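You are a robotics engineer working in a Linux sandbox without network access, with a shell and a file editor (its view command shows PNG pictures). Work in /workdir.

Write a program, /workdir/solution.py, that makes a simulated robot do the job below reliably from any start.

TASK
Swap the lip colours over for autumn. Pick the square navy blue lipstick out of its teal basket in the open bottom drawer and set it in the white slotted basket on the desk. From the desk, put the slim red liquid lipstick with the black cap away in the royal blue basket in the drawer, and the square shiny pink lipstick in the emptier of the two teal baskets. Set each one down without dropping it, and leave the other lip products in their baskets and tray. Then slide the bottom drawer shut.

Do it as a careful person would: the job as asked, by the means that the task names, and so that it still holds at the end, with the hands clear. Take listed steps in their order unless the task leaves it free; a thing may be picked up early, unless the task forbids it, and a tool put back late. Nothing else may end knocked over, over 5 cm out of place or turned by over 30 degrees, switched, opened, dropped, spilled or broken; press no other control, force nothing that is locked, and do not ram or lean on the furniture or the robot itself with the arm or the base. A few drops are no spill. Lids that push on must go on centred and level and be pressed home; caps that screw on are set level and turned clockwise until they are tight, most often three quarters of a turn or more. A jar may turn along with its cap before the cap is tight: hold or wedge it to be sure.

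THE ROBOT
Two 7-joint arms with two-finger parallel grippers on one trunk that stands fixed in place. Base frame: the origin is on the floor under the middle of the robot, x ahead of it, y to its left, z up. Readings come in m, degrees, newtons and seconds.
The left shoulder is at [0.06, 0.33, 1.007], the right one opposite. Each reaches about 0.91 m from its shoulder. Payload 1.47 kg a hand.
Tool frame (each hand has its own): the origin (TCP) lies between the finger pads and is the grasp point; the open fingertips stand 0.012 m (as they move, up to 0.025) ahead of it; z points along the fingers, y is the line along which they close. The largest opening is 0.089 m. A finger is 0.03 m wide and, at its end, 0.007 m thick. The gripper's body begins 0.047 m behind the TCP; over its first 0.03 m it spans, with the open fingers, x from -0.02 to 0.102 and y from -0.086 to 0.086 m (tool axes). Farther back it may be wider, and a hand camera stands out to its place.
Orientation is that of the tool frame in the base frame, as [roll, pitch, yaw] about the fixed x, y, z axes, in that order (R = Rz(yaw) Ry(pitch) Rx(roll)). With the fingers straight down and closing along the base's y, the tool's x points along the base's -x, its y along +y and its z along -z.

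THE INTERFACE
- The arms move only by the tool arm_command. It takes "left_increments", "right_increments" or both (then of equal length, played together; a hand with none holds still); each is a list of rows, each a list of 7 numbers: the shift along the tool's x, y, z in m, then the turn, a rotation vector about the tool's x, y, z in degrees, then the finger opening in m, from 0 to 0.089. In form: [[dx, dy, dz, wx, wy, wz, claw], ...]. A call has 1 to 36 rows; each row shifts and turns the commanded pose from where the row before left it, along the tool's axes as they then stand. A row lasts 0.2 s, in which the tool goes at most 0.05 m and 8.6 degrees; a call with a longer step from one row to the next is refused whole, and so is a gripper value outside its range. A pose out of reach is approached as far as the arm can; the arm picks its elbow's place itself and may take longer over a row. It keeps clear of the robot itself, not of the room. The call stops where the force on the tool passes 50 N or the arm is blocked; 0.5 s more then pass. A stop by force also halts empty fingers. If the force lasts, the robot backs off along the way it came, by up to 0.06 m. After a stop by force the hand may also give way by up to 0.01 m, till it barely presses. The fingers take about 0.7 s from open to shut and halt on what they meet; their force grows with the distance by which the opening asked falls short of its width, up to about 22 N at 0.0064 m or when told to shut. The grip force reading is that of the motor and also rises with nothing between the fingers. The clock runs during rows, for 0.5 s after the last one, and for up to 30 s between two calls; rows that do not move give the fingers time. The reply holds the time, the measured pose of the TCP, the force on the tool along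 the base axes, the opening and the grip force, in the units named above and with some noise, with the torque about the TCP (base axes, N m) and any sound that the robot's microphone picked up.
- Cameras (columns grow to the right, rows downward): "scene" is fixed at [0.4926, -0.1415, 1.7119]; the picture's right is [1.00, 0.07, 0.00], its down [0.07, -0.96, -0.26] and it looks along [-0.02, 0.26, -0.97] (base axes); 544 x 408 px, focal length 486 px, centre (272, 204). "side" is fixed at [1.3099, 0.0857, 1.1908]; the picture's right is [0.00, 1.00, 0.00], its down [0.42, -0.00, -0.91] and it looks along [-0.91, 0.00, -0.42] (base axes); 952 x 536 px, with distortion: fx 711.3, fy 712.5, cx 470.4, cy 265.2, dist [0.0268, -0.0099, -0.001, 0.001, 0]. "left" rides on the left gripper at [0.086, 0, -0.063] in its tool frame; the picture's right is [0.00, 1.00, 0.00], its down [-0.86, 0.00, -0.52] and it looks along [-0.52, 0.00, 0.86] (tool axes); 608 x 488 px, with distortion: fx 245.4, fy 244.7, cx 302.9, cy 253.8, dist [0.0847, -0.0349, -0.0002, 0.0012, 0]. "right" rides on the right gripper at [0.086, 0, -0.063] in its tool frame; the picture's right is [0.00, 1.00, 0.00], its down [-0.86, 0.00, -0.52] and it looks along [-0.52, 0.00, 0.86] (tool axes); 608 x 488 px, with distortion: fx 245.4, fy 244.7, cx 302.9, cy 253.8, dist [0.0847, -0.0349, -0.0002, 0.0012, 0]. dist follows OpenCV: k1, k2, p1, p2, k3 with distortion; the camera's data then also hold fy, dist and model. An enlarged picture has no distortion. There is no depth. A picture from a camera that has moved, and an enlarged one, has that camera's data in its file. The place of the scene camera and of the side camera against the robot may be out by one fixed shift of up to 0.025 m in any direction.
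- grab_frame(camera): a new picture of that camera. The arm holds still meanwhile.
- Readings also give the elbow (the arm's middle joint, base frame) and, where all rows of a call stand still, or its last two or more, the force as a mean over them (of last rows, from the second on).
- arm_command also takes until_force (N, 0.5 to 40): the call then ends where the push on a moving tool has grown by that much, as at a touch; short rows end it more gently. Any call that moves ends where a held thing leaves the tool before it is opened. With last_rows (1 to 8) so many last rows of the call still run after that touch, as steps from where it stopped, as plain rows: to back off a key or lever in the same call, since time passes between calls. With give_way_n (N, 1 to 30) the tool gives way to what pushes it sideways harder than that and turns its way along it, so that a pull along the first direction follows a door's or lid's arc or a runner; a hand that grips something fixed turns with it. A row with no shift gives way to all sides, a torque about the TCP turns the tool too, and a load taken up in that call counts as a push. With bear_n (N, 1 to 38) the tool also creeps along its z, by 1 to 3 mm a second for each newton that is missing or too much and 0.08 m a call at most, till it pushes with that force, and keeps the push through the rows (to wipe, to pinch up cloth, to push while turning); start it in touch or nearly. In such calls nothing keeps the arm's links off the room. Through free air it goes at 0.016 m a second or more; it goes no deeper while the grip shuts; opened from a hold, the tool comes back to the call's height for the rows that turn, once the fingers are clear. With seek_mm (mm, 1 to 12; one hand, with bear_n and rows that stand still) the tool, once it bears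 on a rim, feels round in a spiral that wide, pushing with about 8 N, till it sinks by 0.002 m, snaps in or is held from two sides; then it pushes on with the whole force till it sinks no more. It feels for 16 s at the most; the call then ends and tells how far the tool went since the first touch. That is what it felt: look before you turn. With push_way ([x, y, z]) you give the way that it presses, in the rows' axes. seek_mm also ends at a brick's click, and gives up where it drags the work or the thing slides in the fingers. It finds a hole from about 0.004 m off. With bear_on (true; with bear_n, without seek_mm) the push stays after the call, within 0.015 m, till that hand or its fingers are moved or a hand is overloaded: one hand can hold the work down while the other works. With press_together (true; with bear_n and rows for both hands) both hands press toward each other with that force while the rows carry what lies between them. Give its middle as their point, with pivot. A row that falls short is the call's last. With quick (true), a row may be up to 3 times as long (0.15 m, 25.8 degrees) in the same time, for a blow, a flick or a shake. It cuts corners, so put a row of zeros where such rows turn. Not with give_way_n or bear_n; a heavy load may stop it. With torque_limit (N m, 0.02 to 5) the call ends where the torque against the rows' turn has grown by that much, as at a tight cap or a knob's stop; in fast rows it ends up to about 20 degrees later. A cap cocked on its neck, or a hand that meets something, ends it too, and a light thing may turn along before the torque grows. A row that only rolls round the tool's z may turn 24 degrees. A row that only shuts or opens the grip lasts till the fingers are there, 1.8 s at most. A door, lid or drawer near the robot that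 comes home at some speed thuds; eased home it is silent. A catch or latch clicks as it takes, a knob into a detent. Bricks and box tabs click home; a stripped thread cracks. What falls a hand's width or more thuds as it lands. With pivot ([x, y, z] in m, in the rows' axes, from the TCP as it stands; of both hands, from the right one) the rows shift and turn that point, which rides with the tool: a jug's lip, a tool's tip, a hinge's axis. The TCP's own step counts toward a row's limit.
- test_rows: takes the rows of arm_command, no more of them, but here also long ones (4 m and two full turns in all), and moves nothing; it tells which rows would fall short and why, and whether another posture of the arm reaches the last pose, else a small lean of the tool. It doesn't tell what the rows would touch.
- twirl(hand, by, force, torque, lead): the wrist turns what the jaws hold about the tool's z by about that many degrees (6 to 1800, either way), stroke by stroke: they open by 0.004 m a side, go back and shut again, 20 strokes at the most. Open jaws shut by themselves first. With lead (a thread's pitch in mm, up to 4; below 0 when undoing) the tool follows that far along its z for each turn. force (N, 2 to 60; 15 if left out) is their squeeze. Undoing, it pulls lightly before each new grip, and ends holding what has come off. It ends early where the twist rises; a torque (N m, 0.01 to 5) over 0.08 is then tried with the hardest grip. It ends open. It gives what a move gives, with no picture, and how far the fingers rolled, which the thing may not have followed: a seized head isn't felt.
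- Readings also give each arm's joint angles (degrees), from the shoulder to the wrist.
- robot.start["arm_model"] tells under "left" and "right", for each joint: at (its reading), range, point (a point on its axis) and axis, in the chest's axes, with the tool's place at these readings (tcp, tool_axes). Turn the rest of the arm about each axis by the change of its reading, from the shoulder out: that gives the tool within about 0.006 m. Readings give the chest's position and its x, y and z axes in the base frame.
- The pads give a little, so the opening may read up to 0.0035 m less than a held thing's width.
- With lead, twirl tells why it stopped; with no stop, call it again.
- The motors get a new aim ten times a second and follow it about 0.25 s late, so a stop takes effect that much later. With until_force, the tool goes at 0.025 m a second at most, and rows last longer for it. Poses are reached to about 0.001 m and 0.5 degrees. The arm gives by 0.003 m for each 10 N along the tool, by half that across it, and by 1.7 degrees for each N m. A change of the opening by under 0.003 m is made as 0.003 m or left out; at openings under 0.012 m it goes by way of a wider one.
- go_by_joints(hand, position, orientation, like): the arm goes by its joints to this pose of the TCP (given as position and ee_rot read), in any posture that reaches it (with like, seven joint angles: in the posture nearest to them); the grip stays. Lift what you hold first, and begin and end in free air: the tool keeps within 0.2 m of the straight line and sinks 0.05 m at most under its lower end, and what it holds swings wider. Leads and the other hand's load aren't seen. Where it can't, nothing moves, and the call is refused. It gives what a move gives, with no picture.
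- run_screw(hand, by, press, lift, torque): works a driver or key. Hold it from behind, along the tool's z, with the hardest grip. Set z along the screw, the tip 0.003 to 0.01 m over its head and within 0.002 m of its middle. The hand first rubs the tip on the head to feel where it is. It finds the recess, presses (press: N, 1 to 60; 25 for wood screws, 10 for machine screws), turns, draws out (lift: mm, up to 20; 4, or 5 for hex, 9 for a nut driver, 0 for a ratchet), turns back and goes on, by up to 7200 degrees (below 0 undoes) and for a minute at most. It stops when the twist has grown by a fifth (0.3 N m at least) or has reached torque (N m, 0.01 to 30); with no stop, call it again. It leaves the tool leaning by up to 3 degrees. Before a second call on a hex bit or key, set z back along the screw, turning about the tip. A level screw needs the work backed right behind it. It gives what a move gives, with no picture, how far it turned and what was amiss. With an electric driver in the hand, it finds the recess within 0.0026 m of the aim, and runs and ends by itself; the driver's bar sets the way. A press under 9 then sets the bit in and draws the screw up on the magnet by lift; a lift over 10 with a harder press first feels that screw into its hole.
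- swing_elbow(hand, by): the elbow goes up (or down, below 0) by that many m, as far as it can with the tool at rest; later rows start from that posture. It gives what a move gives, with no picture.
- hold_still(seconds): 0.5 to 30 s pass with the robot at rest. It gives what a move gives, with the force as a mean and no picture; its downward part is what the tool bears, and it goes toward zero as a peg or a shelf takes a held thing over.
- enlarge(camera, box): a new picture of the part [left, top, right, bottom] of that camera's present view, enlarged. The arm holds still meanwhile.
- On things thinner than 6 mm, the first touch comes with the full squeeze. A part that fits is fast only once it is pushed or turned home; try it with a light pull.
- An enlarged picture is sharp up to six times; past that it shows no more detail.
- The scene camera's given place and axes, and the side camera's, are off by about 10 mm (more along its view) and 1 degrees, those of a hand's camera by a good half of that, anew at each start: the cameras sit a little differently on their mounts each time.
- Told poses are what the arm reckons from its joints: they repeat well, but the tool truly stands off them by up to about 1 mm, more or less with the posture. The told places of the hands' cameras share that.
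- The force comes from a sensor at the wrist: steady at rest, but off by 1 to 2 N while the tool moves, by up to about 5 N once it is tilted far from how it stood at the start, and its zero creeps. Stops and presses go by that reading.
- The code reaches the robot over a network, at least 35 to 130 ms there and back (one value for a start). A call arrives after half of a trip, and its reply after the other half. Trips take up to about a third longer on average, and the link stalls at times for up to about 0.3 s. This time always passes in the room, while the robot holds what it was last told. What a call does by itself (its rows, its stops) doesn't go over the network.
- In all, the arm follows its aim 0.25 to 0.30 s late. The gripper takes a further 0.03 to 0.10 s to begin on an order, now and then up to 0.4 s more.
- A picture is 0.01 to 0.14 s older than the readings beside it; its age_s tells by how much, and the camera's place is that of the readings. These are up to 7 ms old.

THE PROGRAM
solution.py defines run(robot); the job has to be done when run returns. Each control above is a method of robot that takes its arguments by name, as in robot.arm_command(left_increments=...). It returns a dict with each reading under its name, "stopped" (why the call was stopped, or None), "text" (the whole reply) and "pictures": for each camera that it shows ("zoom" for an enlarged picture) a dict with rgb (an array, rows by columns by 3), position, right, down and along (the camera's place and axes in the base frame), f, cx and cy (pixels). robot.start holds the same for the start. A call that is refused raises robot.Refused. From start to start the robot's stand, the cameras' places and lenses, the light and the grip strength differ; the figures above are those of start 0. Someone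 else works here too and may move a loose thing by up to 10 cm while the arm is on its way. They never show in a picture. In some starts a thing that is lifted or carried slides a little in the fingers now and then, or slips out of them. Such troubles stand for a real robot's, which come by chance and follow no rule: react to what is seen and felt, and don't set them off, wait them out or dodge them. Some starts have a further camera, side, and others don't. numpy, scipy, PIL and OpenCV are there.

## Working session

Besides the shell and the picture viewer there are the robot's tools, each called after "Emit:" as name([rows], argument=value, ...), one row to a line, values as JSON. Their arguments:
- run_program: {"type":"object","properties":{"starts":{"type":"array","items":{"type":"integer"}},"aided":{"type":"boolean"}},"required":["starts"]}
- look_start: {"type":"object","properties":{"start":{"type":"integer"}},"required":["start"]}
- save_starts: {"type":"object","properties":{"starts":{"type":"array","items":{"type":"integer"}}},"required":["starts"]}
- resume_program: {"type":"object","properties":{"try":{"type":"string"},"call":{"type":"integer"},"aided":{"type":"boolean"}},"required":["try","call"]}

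Start 0 reads:
clock: 0.0
left_position: [0.3991, 0.234, 1.0692]
left_ee_rot: [180.0, 0.0, 179.9]
left_contact_force: [0.0, 0.0, 0.0]
left_wrist_torque: [0.0, 0.0, 0.0]
left_finger_gap: 0.0888
left_grasp_force: 0.1
left_joint angles: [58.6, -30.6, -32.5, 123.5, -16.0, 83.3, -148.3]
left_elbow: [0.0259, 0.4398, 1.2821]
right_position: [0.4478, -0.1173, 1.0295]
right_ee_rot: [-180.0, 0.0, 180.0]
right_contact_force: [0.0, 0.0, 0.0]
right_wrist_torque: [0.0, 0.0, 0.0]
right_finger_gap: 0.0888
right_grasp_force: 0.1
right_joint angles: [37.0, -7.1, -7.7, 114.3, -1.0, 72.7, -150.4]
right_elbow: [0.0761, -0.3259, 1.3041]
chest position: [0.0001, 0.0001, 1.0069]
chest axes: [[1.0, -0.0004, 0.0], [0.0004, 1.0, 0.0], [0.0, 0.0, 1.0]]
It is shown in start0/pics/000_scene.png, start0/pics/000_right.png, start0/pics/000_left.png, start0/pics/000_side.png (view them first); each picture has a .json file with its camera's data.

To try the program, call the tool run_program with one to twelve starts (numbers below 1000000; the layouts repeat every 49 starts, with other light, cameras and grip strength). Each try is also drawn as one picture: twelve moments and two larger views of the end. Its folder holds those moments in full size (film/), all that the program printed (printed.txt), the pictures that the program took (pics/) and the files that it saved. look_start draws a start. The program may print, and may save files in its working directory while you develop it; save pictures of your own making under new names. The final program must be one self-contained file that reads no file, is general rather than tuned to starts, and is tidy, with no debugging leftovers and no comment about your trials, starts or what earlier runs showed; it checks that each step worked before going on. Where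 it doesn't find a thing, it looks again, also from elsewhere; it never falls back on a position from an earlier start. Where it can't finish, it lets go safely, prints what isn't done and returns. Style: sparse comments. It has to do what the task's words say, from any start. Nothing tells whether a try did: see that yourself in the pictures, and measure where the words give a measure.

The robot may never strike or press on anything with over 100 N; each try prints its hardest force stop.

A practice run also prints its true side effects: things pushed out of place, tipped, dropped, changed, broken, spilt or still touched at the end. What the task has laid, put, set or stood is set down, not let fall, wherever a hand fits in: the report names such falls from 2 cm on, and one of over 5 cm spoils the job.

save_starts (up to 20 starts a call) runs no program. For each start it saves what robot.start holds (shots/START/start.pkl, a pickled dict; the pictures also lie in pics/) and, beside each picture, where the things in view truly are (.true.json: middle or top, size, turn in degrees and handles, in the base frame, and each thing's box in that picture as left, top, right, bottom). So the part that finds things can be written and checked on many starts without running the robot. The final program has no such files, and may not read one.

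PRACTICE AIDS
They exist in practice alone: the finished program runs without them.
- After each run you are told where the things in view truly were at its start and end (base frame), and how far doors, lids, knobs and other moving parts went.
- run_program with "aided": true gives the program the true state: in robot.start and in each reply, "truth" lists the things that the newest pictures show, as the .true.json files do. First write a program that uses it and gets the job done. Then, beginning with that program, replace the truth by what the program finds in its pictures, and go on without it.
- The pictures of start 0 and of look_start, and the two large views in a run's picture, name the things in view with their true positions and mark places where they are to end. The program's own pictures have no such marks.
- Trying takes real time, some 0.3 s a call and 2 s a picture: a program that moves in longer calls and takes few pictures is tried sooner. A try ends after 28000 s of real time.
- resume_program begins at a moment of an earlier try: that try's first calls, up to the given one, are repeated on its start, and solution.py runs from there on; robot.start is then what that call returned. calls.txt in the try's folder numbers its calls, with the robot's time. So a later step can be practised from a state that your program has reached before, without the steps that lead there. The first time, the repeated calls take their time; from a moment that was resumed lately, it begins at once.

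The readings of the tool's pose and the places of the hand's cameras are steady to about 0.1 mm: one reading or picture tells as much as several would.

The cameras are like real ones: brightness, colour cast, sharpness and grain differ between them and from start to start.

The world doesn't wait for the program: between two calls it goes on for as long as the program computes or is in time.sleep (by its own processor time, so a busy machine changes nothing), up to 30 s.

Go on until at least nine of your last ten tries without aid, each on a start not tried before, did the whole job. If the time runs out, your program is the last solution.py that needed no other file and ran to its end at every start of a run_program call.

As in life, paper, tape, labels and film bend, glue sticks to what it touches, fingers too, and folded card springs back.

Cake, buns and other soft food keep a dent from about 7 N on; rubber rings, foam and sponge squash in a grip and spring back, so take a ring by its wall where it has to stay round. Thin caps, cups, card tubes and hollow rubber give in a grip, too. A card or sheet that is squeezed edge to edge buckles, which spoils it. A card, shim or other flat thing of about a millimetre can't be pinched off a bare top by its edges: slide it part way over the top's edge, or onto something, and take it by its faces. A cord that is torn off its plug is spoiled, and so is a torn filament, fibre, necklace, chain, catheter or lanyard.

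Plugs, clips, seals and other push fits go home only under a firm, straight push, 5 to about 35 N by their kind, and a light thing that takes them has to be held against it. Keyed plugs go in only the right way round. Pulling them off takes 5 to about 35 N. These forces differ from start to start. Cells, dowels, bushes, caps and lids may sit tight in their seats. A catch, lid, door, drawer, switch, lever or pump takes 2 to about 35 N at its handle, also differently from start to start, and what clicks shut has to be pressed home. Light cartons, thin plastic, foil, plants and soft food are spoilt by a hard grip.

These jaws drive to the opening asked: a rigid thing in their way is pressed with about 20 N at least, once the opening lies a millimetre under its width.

```bash
cd /workdir; ls -laR . | head -50; cat start0/pics/*.json; nproc; python3 -c "import cv2, scipy, numpy; print(cv2.__version__, scipy.__version__, numpy.__version__)"; pip list 2>/dev/null
```

```text
.:
total 16
drwxr-xr-x  4 agent agent 4096 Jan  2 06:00 .
drwxr-xr-x 22 root  root  4096 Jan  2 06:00 ..
drwxr-xr-x  2 agent agent 4096 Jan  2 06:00 pics
drwxr-xr-x  3 agent agent 4096 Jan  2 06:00 start0

./pics:
total 8
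drwxr-xr-x 2 agent agent 4096 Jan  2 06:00 .
drwxr-xr-x 4 agent agent 4096 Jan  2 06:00 ..

./start0:
total 12
drwxr-xr-x 3 agent agent 4096 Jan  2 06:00 .
drwxr-xr-x 4 agent agent 4096 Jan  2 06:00 ..
drwxr-xr-x 2 agent agent 4096 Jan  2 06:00 pics

./start0/pics:
total 1916
drwxr-xr-x 2 agent agent   4096 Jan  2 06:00 .
drwxr-xr-x 3 agent agent   4096 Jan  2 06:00 ..
-rw-r--r-- 1 agent agent    274 Jan  1  1970 000_left.json
-rw-r--r-- 1 agent agent 379112 Jan  1  1970 000_left.png
-rw-r--r-- 1 agent agent    274 Jan  1  1970 000_right.json
-rw-r--r-- 1 agent agent 465598 Jan  1  1970 000_right.png
-rw-r--r-- 1 agent agent    195 Jan  1  1970 000_scene.json
-rw-r--r-- 1 agent agent 329513 Jan  1  1970 000_scene.png
-rw-r--r-- 1 agent agent    271 Jan  1  1970 000_side.json
-rw-r--r-- 1 agent agent 756477 Jan  1  1970 000_side.png
{"position": [0.3136, 0.2347, 1.132], "right": [0.0015, 1.0, 0.0005], "down": [0.8549, -0.0016, 0.5187], "along": [0.5187, -0.0003, -0.8549], "f": 245.4, "cx": 302.9, "cy": 253.8, "fy": 244.7, "dist": [0.0847, -0.0349, -0.0002, 0.0012, 0], "model": "radial", "age_s": 0.021}{"position": [0.362, -0.1167, 1.0919], "right": [0.0006, 1.0, 0.0009], "down": [0.8554, -0.0009, 0.5179], "along": [0.5179, 0.0004, -0.8554], "f": 245.4, "cx": 302.9, "cy": 253.8, "fy": 244.7, "dist": [0.0847, -0.0349, -0.0002, 0.0012, 0], "model": "radial", "age_s": 0.047}{"position": [0.4926, -0.1415, 1.7119], "right": [0.9973, 0.0734, 0.0], "down": [0.071, -0.9635, -0.258], "along": [-0.019, 0.2573, -0.9661], "f": 486.4, "cx": 272.0, "cy": 204.0, "age_s": 0.051}{"position": [1.3099, 0.0857, 1.1908], "right": [0.0006, 1.0, 0.0], "down": [0.4176, -0.0003, -0.9086], "along": [-0.9086, 0.0006, -0.4176], "f": 711.3, "cx": 470.4, "cy": 265.2, "fy": 712.5, "dist": [0.0268, -0.0099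, -0.001, 0.001, 0], "model": "radial", "age_s": 0.029}2
4.12.0 1.16.1 2.3.5
```

View /workdir/start0/pics/000_scene.png

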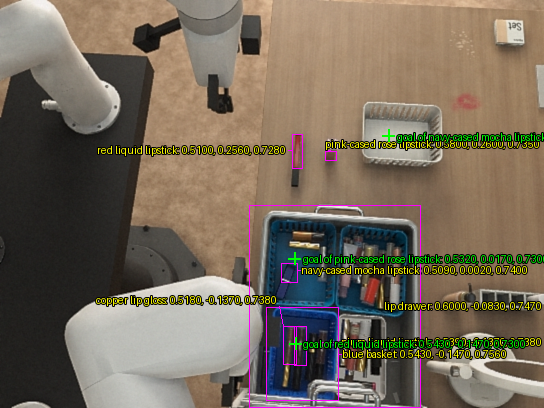

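View /workdir/start0/pics/000_right.png

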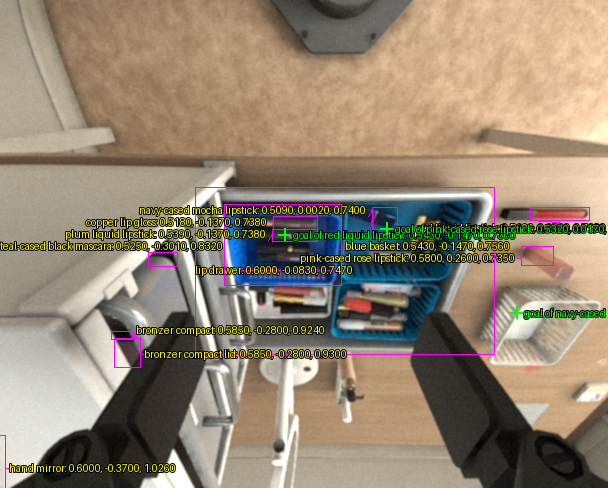

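View /workdir/start0/pics/000_left.png

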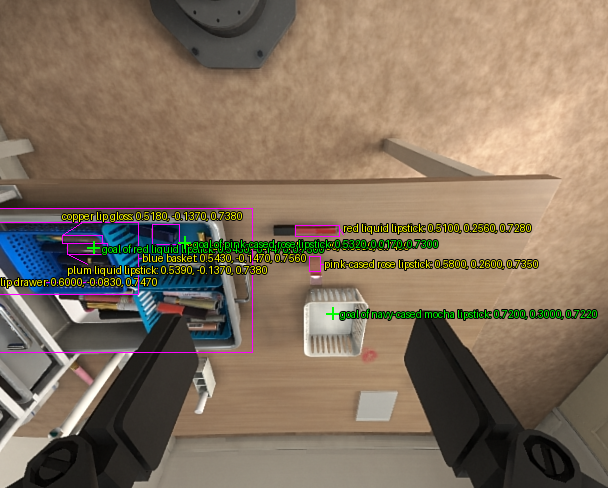

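View /workdir/start0/pics/000_side.png

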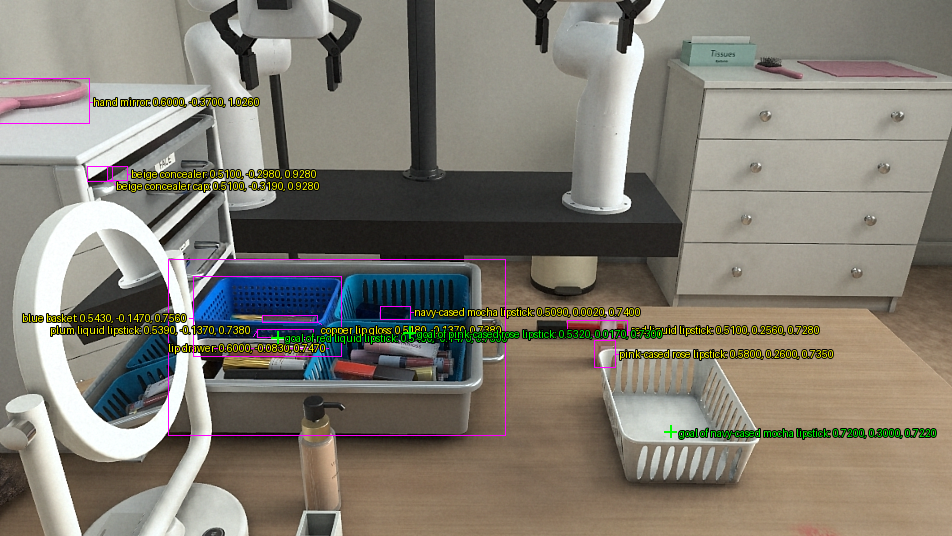

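Emit:
save_starts(starts=[0,1,2,3,4,5,6,7,8,9,10,11,12,13,14,15,16,17,18,19])

```text
shots/0: start.pkl, pics/000_scene.true.json, pics/000_right.true.json, pics/000_left.true.json, pics/000_side.true.json
shots/1: start.pkl, pics/000_scene.true.json, pics/000_right.true.json, pics/000_left.true.json, pics/000_side.true.json
shots/2: start.pkl, pics/000_scene.true.json, pics/000_right.true.json, pics/000_left.true.json, pics/000_side.true.json
shots/3: start.pkl, pics/000_scene.true.json, pics/000_right.true.json, pics/000_left.true.json, pics/000_side.true.json
shots/4: start.pkl, pics/000_scene.true.json, pics/000_right.true.json, pics/000_left.true.json, pics/000_side.true.json
shots/5: start.pkl, pics/000_scene.true.json, pics/000_right.true.json, pics/000_left.true.json, pics/000_side.true.json
shots/6: start.pkl, pics/000_scene.true.json, pics/000_right.true.json, pics/000_left.true.json, pics/000_side.true.json
shots/7: start.pkl, pics/000_scene.true.json, pics/000_right.true.json, pics/000_left.true.json, pics/000_side.true.json
shots/8: start.pkl, pics/000_scene.true.json, pics/000_right.true.json, pics/000_left.true.json, pics/000_side.true.json
shots/9: start.pkl, pics/000_scene.true.json, pics/000_right.true.json, pics/000_left.true.json, pics/000_side.true.json
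shots/10: start.pkl, pics/000_scene.true.json, pics/000_right.true.json, pics/000_left.true.json, pics/000_side.true.json
shots/11: start.pkl, pics/000_scene.true.json, pics/000_right.true.json, pics/000_left.true.json, pics/000_side.true.json
shots/12: start.pkl, pics/000_scene.true.json, pics/000_right.true.json, pics/000_left.true.json, pics/000_side.true.json
shots/13: start.pkl, pics/000_scene.true.json, pics/000_right.true.json, pics/000_left.true.json, pics/000_side.true.json
shots/14: start.pkl, pics/000_scene.true.json, pics/000_right.true.json, pics/000_left.true.json, pics/000_side.true.json
shots/15: start.pkl, pics/000_scene.true.json, pics/000_right.true.json, pics/000_left.true.json, pics/000_side.true.json
shots/16: start.pkl, pics/000_scene.true.json, pics/000_right.true.json, pics/000_left.true.json, pics/000_side.true.json
shots/17: start.pkl, pics/000_scene.true.json, pics/000_right.true.json, pics/000_left.true.json, pics/000_side.true.json
shots/18: start.pkl, pics/000_scene.true.json, pics/000_right.true.json, pics/000_left.true.json, pics/000_side.true.json
shots/19: start.pkl, pics/000_scene.true.json, pics/000_right.true.json, pics/000_left.true.json, pics/000_side.true.json
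```

```bash
cd /workdir; ls shots/0 shots/0/pics; for f in shots/0/pics/*.true.json; do echo $f; python3 -c "
import json,sys
d=json.load(open('$f'))
print(type(d))
for t in (d if isinstance(d,list) else d.items()): print(t)
"; done; python3 -c "
import pickle
d=pickle.load(open('shots/0/start.pkl','rb'))
for k,v in d.items():
    if k=='pictures':
        for c,p in v.items(): print(c,{a:(b.shape if a=='rgb' else b) for a,b in p.items()})
    else: print(k,v)
"
```

```text
shots/0:
pics
start.pkl

shots/0/pics:
000_left.json
000_left.png
000_left.true.json
000_right.json
000_right.png
000_right.true.json
000_scene.json
000_scene.png
000_scene.true.json
000_side.json
000_side.png
000_side.true.json
shots/0/pics/000_left.true.json
<class 'dict'>
('time_s', 0.0)
('things', [{'name': 'navy-cased mocha lipstick', 'centre': [0.509, 0.002, 0.74], 'size': [0.02, 0.02, 0.032], 'yaw': 163.0, 'tilt': 90, 'foot_top_z': [0.73, 0.75], 'box': [152, 224, 179, 244]}, {'name': 'white basket', 'top': [0.72, 0.3, 0.722], 'size': [0.1, 0.134], 'yaw': -90.0}, {'name': 'red liquid lipstick', 'centre': [0.51, 0.256, 0.728], 'size': [0.015, 0.015, 0.088], 'yaw': 180.0, 'tilt': 90, 'foot_top_z': [0.72, 0.735], 'box': [295, 225, 339, 236]}, {'name': 'blue basket', 'top': [0.543, -0.147, 0.73], 'size': [0.097, 0.135], 'yaw': 179.0}, {'name': 'pink-cased rose lipstick', 'centre': [0.58, 0.26, 0.735], 'size': [0.02, 0.02, 0.029], 'yaw': 180.0, 'tilt': 0, 'foot_top_z': [0.72, 0.749], 'box': [309, 256, 320, 271]}, {'name': 'nudes basket', 'top': [0.532, 0.017, 0.73], 'size': [0.099, 0.133], 'yaw': -179.0}, {'name': 'lip drawer', 'centre': [0.6, -0.083, 0.747], 'handles': [[0.6, 0.134, 0.762]], 'moves': 'slides', 'axis': [0.0, 1.0, 0.0], 'now': 0.32, 'shut_open': [0.0, 0.32], 'box': [-52, 208, 252, 352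]}, {'name': 'beige concealer', 'centre': [0.51, -0.298, 0.928], 'size': [0.017, 0.017, 0.075], 'yaw': 180.0, 'tilt': 90, 'foot_top_z': [0.92, 0.937]}, {'name': 'bronzer compact lid', 'centre': [0.585, -0.28, 0.93], 'moves': 'turns', 'axis': [1.0, 0.0, 0.0], 'pivot': [0.585, -0.314, 0.928], 'now': -0.0, 'shut_open': [0.0, 125.0]}, {'name': 'bronzer compact', 'centre': [0.585, -0.28, 0.924], 'size': [0.068, 0.068, 0.008], 'yaw': 180.0, 'tilt': 0, 'foot_top_z': [0.92, 0.928]}, {'name': 'beige concealer cap', 'centre': [0.51, -0.319, 0.928], 'size': [0.017, 0.017, 0.091], 'yaw': 180.0, 'tilt': 90, 'foot_top_z': [0.92, 0.937]}, {'name': 'teal-cased black mascara', 'centre': [0.525, -0.301, 0.832], 'size': [0.017, 0.017, 0.082], 'yaw': 180.0, 'tilt': 90, 'foot_top_z': [0.824, 0.841]}, {'name': 'hand mirror', 'centre': [0.6, -0.37, 1.026], 'size': [0.235, 0.115, 0.012], 'yaw': -172.0, 'tilt': 0, 'foot_top_z': [1.02, 1.032], 'handles': [[0.67, -0.36, 1.026]]}, {'name': 'blue basket', 'centre': [0.543, -0.147, 0.756], 'size': [0.119, 0.157, 0.056], 'yaw': 179.0, 'tilt': 0, 'foot_top_z': [0.728, 0.784], 'box': [-6, 222, 138, 294]}, {'name': 'copper lip gloss', 'centre': [0.518, -0.137, 0.738], 'size': [0.016, 0.016, 0.078], 'yaw': 177.0, 'tilt': 90, 'foot_top_z': [0.73, 0.746], 'box': [62, 235, 102, 243]}, {'name': 'plum liquid lipstick', 'centre': [0.539, -0.137, 0.738], 'size': [0.016, 0.016, 0.081], 'yaw': 177.0, 'tilt': 90, 'foot_top_z': [0.73, 0.746], 'box': [67, 243, 107, 254]}])
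shots/0/pics/000_right.true.json
<class 'dict'>
('time_s', 0.0)
('things', [{'name': 'navy-cased mocha lipstick', 'centre': [0.509, 0.002, 0.74], 'size': [0.02, 0.02, 0.032], 'yaw': 163.0, 'tilt': 90, 'foot_top_z': [0.73, 0.75], 'box': [372, 207, 397, 229]}, {'name': 'white basket', 'top': [0.72, 0.3, 0.722], 'size': [0.1, 0.134], 'yaw': -90.0}, {'name': 'red liquid lipstick', 'centre': [0.51, 0.256, 0.728], 'size': [0.015, 0.015, 0.088], 'yaw': 180.0, 'tilt': 90, 'foot_top_z': [0.72, 0.735], 'box': [530, 207, 589, 220]}, {'name': 'blue basket', 'top': [0.543, -0.147, 0.73], 'size': [0.097, 0.135], 'yaw': 179.0}, {'name': 'pink-cased rose lipstick', 'centre': [0.58, 0.26, 0.735], 'size': [0.02, 0.02, 0.029], 'yaw': 180.0, 'tilt': 0, 'foot_top_z': [0.72, 0.749], 'box': [521, 246, 553, 265]}, {'name': 'nudes basket', 'top': [0.532, 0.017, 0.73], 'size': [0.099, 0.133], 'yaw': -179.0}, {'name': 'lip drawer', 'centre': [0.6, -0.083, 0.747], 'handles': [[0.6, 0.134, 0.762]], 'moves': 'slides', 'axis': [0.0, 1.0, 0.0], 'now': 0.32, 'shut_open': [0.0, 0.32], 'box': [195, 187, 494, 354]}, {'name': 'beige concealer', 'centre': [0.51, -0.298, 0.928], 'size': [0.017, 0.017, 0.075], 'yaw': 180.0, 'tilt': 90, 'foot_top_z': [0.92, 0.937]}, {'name': 'bronzer compact lid', 'centre': [0.585, -0.28, 0.93], 'moves': 'turns', 'axis': [1.0, 0.0, 0.0], 'pivot': [0.585, -0.314, 0.928], 'now': -0.0, 'shut_open': [0.0, 125.0], 'box': [114, 338, 140, 367]}, {'name': 'bronzer compact', 'centre': [0.585, -0.28, 0.924], 'size': [0.068, 0.068, 0.008], 'yaw': 180.0, 'tilt': 0, 'foot_top_z': [0.92, 0.928], 'box': [111, 331, 132, 339]}, {'name': 'beige concealer cap', 'centre': [0.51, -0.319, 0.928], 'size': [0.017, 0.017, 0.091], 'yaw': 180.0, 'tilt': 90, 'foot_top_z': [0.92, 0.937]}, {'name': 'teal-cased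 black mascara', 'centre': [0.525, -0.301, 0.832], 'size': [0.017, 0.017, 0.082], 'yaw': 180.0, 'tilt': 90, 'foot_top_z': [0.824, 0.841], 'box': [148, 252, 177, 266]}, {'name': 'hand mirror', 'centre': [0.6, -0.37, 1.026], 'size': [0.235, 0.115, 0.012], 'yaw': -172.0, 'tilt': 0, 'foot_top_z': [1.02, 1.032], 'handles': [[0.67, -0.36, 1.026]], 'box': [-37, 435, 5, 507]}, {'name': 'blue basket', 'centre': [0.543, -0.147, 0.756], 'size': [0.119, 0.157, 0.056], 'yaw': 179.0, 'tilt': 0, 'foot_top_z': [0.728, 0.784], 'box': [224, 204, 341, 285]}, {'name': 'copper lip gloss', 'centre': [0.518, -0.137, 0.738], 'size': [0.016, 0.016, 0.078], 'yaw': 177.0, 'tilt': 90, 'foot_top_z': [0.73, 0.746], 'box': [273, 216, 317, 229]}, {'name': 'plum liquid lipstick', 'centre': [0.539, -0.137, 0.738], 'size': [0.016, 0.016, 0.081], 'yaw': 177.0, 'tilt': 90, 'foot_top_z': [0.73, 0.746], 'box': [272, 229, 317, 241]}])
shots/0/pics/000_scene.true.json
<class 'dict'>
('time_s', 0.0)
('things', [{'name': 'navy-cased mocha lipstick', 'centre': [0.509, 0.002, 0.74], 'size': [0.02, 0.02, 0.032], 'yaw': 163.0, 'tilt': 90, 'foot_top_z': [0.73, 0.75], 'box': [281, 263, 297, 282]}, {'name': 'white basket', 'top': [0.72, 0.3, 0.722], 'size': [0.1, 0.134], 'yaw': -90.0}, {'name': 'red liquid lipstick', 'centre': [0.51, 0.256, 0.728], 'size': [0.015, 0.015, 0.088], 'yaw': 180.0, 'tilt': 90, 'foot_top_z': [0.72, 0.735], 'box': [292, 134, 302, 168]}, {'name': 'blue basket', 'top': [0.543, -0.147, 0.73], 'size': [0.097, 0.135], 'yaw': 179.0}, {'name': 'pink-cased rose lipstick', 'centre': [0.58, 0.26, 0.735], 'size': [0.02, 0.02, 0.029], 'yaw': 180.0, 'tilt': 0, 'foot_top_z': [0.72, 0.749], 'box': [325, 151, 336, 160]}, {'name': 'nudes basket', 'top': [0.532, 0.017, 0.73], 'size': [0.099, 0.133], 'yaw': -179.0},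 {'name': 'lip drawer', 'centre': [0.6, -0.083, 0.747], 'handles': [[0.6, 0.134, 0.762]], 'moves': 'slides', 'axis': [0.0, 1.0, 0.0], 'now': 0.32, 'shut_open': [0.0, 0.32], 'box': [249, 205, 420, 407]}, {'name': 'beige concealer', 'centre': [0.51, -0.298, 0.928], 'size': [0.017, 0.017, 0.075], 'yaw': 180.0, 'tilt': 90, 'foot_top_z': [0.92, 0.937]}, {'name': 'bronzer compact lid', 'centre': [0.585, -0.28, 0.93], 'moves': 'turns', 'axis': [1.0, 0.0, 0.0], 'pivot': [0.585, -0.314, 0.928], 'now': -0.0, 'shut_open': [0.0, 125.0]}, {'name': 'bronzer compact', 'centre': [0.585, -0.28, 0.924], 'size': [0.068, 0.068, 0.008], 'yaw': 180.0, 'tilt': 0, 'foot_top_z': [0.92, 0.928]}, {'name': 'beige concealer cap', 'centre': [0.51, -0.319, 0.928], 'size': [0.017, 0.017, 0.091], 'yaw': 180.0, 'tilt': 90, 'foot_top_z': [0.92, 0.937]}, {'name': 'teal-cased black mascara', 'centre': [0.525, -0.301, 0.832], 'size': [0.017, 0.017, 0.082], 'yaw': 180.0, 'tilt': 90, 'foot_top_z': [0.824, 0.841]}, {'name': 'hand mirror', 'centre': [0.6, -0.37, 1.026], 'size': [0.235, 0.115, 0.012], 'yaw': -172.0, 'tilt': 0, 'foot_top_z': [1.02, 1.032], 'handles': [[0.67, -0.36, 1.026]]}, {'name': 'blue basket', 'centre': [0.543, -0.147, 0.756], 'size': [0.119, 0.157, 0.056], 'yaw': 179.0, 'tilt': 0, 'foot_top_z': [0.728, 0.784], 'box': [266, 307, 338, 400]}, {'name': 'copper lip gloss', 'centre': [0.518, -0.137, 0.738], 'size': [0.016, 0.016, 0.078], 'yaw': 177.0, 'tilt': 90, 'foot_top_z': [0.73, 0.746], 'box': [283, 326, 296, 364]}, {'name': 'plum liquid lipstick', 'centre': [0.539, -0.137, 0.738], 'size': [0.016, 0.016, 0.081], 'yaw': 177.0, 'tilt': 90, 'foot_top_z': [0.73, 0.746], 'box': [294, 326, 306, 365]}])
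shots/0/pics/000_side.true.json
<class 'dict'>
('time_s', 0.0)
('things', [{'name': 'navy-cased mocha lipstick', 'centre': [0.509, 0.002, 0.74], 'size': [0.02, 0.02, 0.032], 'yaw': 163.0, 'tilt': 90, 'foot_top_z': [0.73, 0.75], 'box': [380, 306, 410, 319]}, {'name': 'white basket', 'top': [0.72, 0.3, 0.722], 'size': [0.1, 0.134], 'yaw': -90.0}, {'name': 'red liquid lipstick', 'centre': [0.51, 0.256, 0.728], 'size': [0.015, 0.015, 0.088], 'yaw': 180.0, 'tilt': 90, 'foot_top_z': [0.72, 0.735], 'box': [567, 320, 627, 336]}, {'name': 'blue basket', 'top': [0.543, -0.147, 0.73], 'size': [0.097, 0.135], 'yaw': 179.0}, {'name': 'pink-cased rose lipstick', 'centre': [0.58, 0.26, 0.735], 'size': [0.02, 0.02, 0.029], 'yaw': 180.0, 'tilt': 0, 'foot_top_z': [0.72, 0.749], 'box': [594, 340, 615, 367]}, {'name': 'nudes basket', 'top': [0.532, 0.017, 0.73], 'size': [0.099, 0.133], 'yaw': -179.0}, {'name': 'lip drawer', 'centre': [0.6, -0.083, 0.747], 'handles': [[0.6, 0.134, 0.762]], 'moves': 'slides', 'axis': [0.0, 1.0, 0.0], 'now': 0.32, 'shut_open': [0.0, 0.32], 'box': [168, 259, 505, 435]}, {'name': 'beige concealer', 'centre': [0.51, -0.298, 0.928], 'size': [0.017, 0.017, 0.075], 'yaw': 180.0, 'tilt': 90, 'foot_top_z': [0.92, 0.937], 'box': [107, 166, 127, 180]}, {'name': 'bronzer compact lid', 'centre': [0.585, -0.28, 0.93], 'moves': 'turns', 'axis': [1.0, 0.0, 0.0], 'pivot': [0.585, -0.314, 0.928], 'now': -0.0, 'shut_open': [0.0, 125.0]}, {'name': 'bronzer compact', 'centre': [0.585, -0.28, 0.924], 'size': [0.068, 0.068, 0.008], 'yaw': 180.0, 'tilt': 0, 'foot_top_z': [0.92, 0.928]}, {'name': 'beige concealer cap', 'centre': [0.51, -0.319, 0.928], 'size': [0.017, 0.017, 0.091], 'yaw': 180.0, 'tilt': 90, 'foot_top_z': [0.92, 0.937], 'box': [87, 166, 112, 181]}, {'name': 'teal-cased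 black mascara', 'centre': [0.525, -0.301, 0.832], 'size': [0.017, 0.017, 0.082], 'yaw': 180.0, 'tilt': 90, 'foot_top_z': [0.824, 0.841]}, {'name': 'hand mirror', 'centre': [0.6, -0.37, 1.026], 'size': [0.235, 0.115, 0.012], 'yaw': -172.0, 'tilt': 0, 'foot_top_z': [1.02, 1.032], 'handles': [[0.67, -0.36, 1.026]], 'box': [-16, 78, 89, 123]}, {'name': 'blue basket', 'centre': [0.543, -0.147, 0.756], 'size': [0.119, 0.157, 0.056], 'yaw': 179.0, 'tilt': 0, 'foot_top_z': [0.728, 0.784], 'box': [193, 276, 341, 356]}, {'name': 'copper lip gloss', 'centre': [0.518, -0.137, 0.738], 'size': [0.016, 0.016, 0.078], 'yaw': 177.0, 'tilt': 90, 'foot_top_z': [0.73, 0.746], 'box': [262, 315, 317, 322]}, {'name': 'plum liquid lipstick', 'centre': [0.539, -0.137, 0.738], 'size': [0.016, 0.016, 0.081], 'yaw': 177.0, 'tilt': 90, 'foot_top_z': [0.73, 0.746], 'box': [257, 329, 313, 337]}])
stopped None
text clock: 0.0
left_position: [0.3991, 0.234, 1.0692]
left_ee_rot: [180.0, 0.0, 179.9]
left_contact_force: [0.0, 0.0, 0.0]
left_wrist_torque: [0.0, 0.0, 0.0]
left_finger_gap: 0.0888
left_grasp_force: 0.1
left_joint angles: [58.6, -30.6, -32.5, 123.5, -16.0, 83.3, -148.3]
left_elbow: [0.0259, 0.4398, 1.2821]
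right_position: [0.4478, -0.1173, 1.0295]
right_ee_rot: [-180.0, 0.0, 180.0]
right_contact_force: [0.0, 0.0, 0.0]
right_wrist_torque: [0.0, 0.0, 0.0]
right_finger_gap: 0.0888
right_grasp_force: 0.1
right_joint angles: [37.0, -7.1, -7.7, 114.3, -1.0, 72.7, -150.4]
right_elbow: [0.0761, -0.3259, 1.3041]
chest position: [0.0001, 0.0001, 1.0069]
chest axes: [[1.0, -0.0004, 0.0], [0.0004, 1.0, 0.0], [0.0, 0.0, 1.0]]
clock 0.0
left_position [0.3991, 0.234, 1.0692]
left_ee_rot [180.0, 0.0, 179.9]
left_contact_force [0.0, 0.0, 0.0]
left_wrist_torque [0.0, 0.0, 0.0]
left_finger_gap 0.0888
left_grasp_force 0.1
left_joint angles [58.6, -30.6, -32.5, 123.5, -16.0, 83.3, -148.3]
left_elbow [0.0259, 0.4398, 1.2821]
right_position [0.4478, -0.1173, 1.0295]
right_ee_rot [-180.0, 0.0, 180.0]
right_contact_force [0.0, 0.0, 0.0]
right_wrist_torque [0.0, 0.0, 0.0]
right_finger_gap 0.0888
right_grasp_force 0.1
right_joint angles [37.0, -7.1, -7.7, 114.3, -1.0, 72.7, -150.4]
right_elbow [0.0761, -0.3259, 1.3041]
chest position [0.0001, 0.0001, 1.0069]
chest axes [[1.0, -0.0004, 0.0], [0.0004, 1.0, 0.0], [0.0, 0.0, 1.0]]
scene {'position': array([ 0.4926, -0.1415,  1.7119]), 'right': array([0.9973, 0.0734, 0.    ]), 'down': array([ 0.071 , -0.9635, -0.258 ]), 'along': array([-0.019 ,  0.2573, -0.9661]), 'f': 486.4, 'cx': 272.0, 'cy': 204.0, 'age_s': 0.051, 'rgb': (408, 544, 3)}
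right {'position': array([ 0.362 , -0.1167,  1.0919]), 'right': array([6.e-04, 1.e+00, 9.e-04]), 'down': array([ 0.8554, -0.0009,  0.5179]), 'along': array([ 5.179e-01,  4.000e-04, -8.554e-01]), 'f': 245.4, 'cx': 302.9, 'cy': 253.8, 'fy': 244.7, 'dist': array([ 0.0847, -0.0349, -0.0002,  0.0012,  0.    ]), 'model': 'radial', 'age_s': 0.047, 'rgb': (488, 608, 3)}
left {'position': array([0.3136, 0.2347, 1.132 ]), 'right': array([1.5e-03, 1.0e+00, 5.0e-04]), 'down': array([ 0.8549, -0.0016,  0.5187]), 'along': array([ 5.187e-01, -3.000e-04, -8.549e-01]), 'f': 245.4, 'cx': 302.9, 'cy': 253.8, 'fy': 244.7, 'dist': array([ 0.0847, -0.0349, -0.0002,  0.0012,  0.    ]), 'model': 'radial', 'age_s': 0.021, 'rgb': (488, 608, 3)}
side {'position': array([1.3099, 0.0857, 1.1908]), 'right': array([6.e-04, 1.e+00, 0.e+00]), 'down': array([ 4.176e-01, -3.000e-04, -9.086e-01]), 'along': array([-9.086e-01,  6.000e-04, -4.176e-01]), 'f': 711.3, 'cx': 470.4, 'cy': 265.2, 'fy': 712.5, 'dist': array([ 0.0268, -0.0099, -0.001 ,  0.001 ,  0.    ]), 'model': 'radial', 'age_s': 0.029, 'rgb': (536, 952, 3)}
arm_model {'left': {'at': [58.58, -30.61, -32.53, 123.46, -16.0, 83.27, -148.32], 'range': [[-175.0, 175.0], [-116.0, 118.0], [-175.0, 175.0], [-3.0, 181.0], [-175.0, 175.0], [-95.0, 178.0], [-175.0, 175.0]], 'point': [[0.06, 0.33, 0.0], [0.06, 0.33, 0.0], [-0.0178, 0.4573, 0.2522], [0.0262, 0.4395, 0.2747], [0.3341, 0.2742, 0.3089], [0.3341, 0.2742, 0.3089], [0.3988, 0.2342, 0.2119]], 'axis': [[0.0, 0.0, -1.0], [0.8534, 0.5213, 0.0], [0.2654, -0.4345, -0.8607], [0.4782, 0.8345, -0.2738], [-0.8448, 0.5223, 0.1163], [0.5259, 0.8506, 0.0], [-0.0008, 0.0005, 1.0]], 'slides': [False, False, False, False, False, False, False], 'tcp': [0.399, 0.2342, 0.0621], 'tool_axes': [[-1.0, 0.0009, -0.0008], [0.0009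, 1.0, -0.0005], [0.0008, -0.0005, -1.0]]}, 'right': {'at': [36.99, -7.08, -7.74, 114.32, -1.01, 72.72, -150.37], 'range': [[-175.0, 175.0], [-116.0, 118.0], [-175.0, 175.0], [-3.0, 181.0], [-175.0, 175.0], [-95.0, 178.0], [-175.0, 175.0]], 'point': [[0.06, -0.33, 0.0], [0.06, -0.33, 0.0], [0.0311, -0.3517, 0.2908], [0.0766, -0.3263, 0.2972], [0.3816, -0.1546, 0.2693], [0.3816, -0.1546, 0.2693], [0.4477, -0.117, 0.1723]], 'axis': [[0.0, 0.0, 1.0], [-0.6017, 0.7987, 0.0], [-0.0985, -0.0742, 0.9924], [-0.4895, 0.8719, 0.0166], [0.8301, 0.4717, -0.2973], [-0.4941, 0.8694, -0.0001], [-0.0002, -0.0003, -1.0]], 'slides': [False, False, False, False, False, False, False], 'tcp': [0.4477, -0.1171, 0.0225], 'tool_axes': [[-1.0, 0.0004, 0.0002], [0.0004, 1.0, -0.0003], [-0.0002, -0.0003, -1.0]]}}
```

Emit:
save_starts(starts=[20,21,22,23,24,25,26,27,28,29,30,31,32,33,34,35,36,37,38,39])

```text
shots/20: start.pkl, pics/000_scene.true.json, pics/000_right.true.json, pics/000_left.true.json, pics/000_side.true.json
shots/21: start.pkl, pics/000_scene.true.json, pics/000_right.true.json, pics/000_left.true.json, pics/000_side.true.json
shots/22: start.pkl, pics/000_scene.true.json, pics/000_right.true.json, pics/000_left.true.json, pics/000_side.true.json
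shots/23: start.pkl, pics/000_scene.true.json, pics/000_right.true.json, pics/000_left.true.json, pics/000_side.true.json
shots/24: start.pkl, pics/000_scene.true.json, pics/000_right.true.json, pics/000_left.true.json, pics/000_side.true.json
shots/25: start.pkl, pics/000_scene.true.json, pics/000_right.true.json, pics/000_left.true.json, pics/000_side.true.json
shots/26: start.pkl, pics/000_scene.true.json, pics/000_right.true.json, pics/000_left.true.json, pics/000_side.true.json
shots/27: start.pkl, pics/000_scene.true.json, pics/000_right.true.json, pics/000_left.true.json, pics/000_side.true.json
shots/28: start.pkl, pics/000_scene.true.json, pics/000_right.true.json, pics/000_left.true.json, pics/000_side.true.json
shots/29: start.pkl, pics/000_scene.true.json, pics/000_right.true.json, pics/000_left.true.json, pics/000_side.true.json
shots/30: start.pkl, pics/000_scene.true.json, pics/000_right.true.json, pics/000_left.true.json, pics/000_side.true.json
shots/31: start.pkl, pics/000_scene.true.json, pics/000_right.true.json, pics/000_left.true.json, pics/000_side.true.json
shots/32: start.pkl, pics/000_scene.true.json, pics/000_right.true.json, pics/000_left.true.json, pics/000_side.true.json
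shots/33: start.pkl, pics/000_scene.true.json, pics/000_right.true.json, pics/000_left.true.json, pics/000_side.true.json
shots/34: start.pkl, pics/000_scene.true.json, pics/000_right.true.json, pics/000_left.true.json, pics/000_side.true.json
shots/35: start.pkl, pics/000_scene.true.json, pics/000_right.true.json, pics/000_left.true.json, pics/000_side.true.json
shots/36: start.pkl, pics/000_scene.true.json, pics/000_right.true.json, pics/000_left.true.json, pics/000_side.true.json
shots/37: start.pkl, pics/000_scene.true.json, pics/000_right.true.json, pics/000_left.true.json, pics/000_side.true.json
shots/38: start.pkl, pics/000_scene.true.json, pics/000_right.true.json, pics/000_left.true.json, pics/000_side.true.json
shots/39: start.pkl, pics/000_scene.true.json, pics/000_right.true.json, pics/000_left.true.json, pics/000_side.true.json
```

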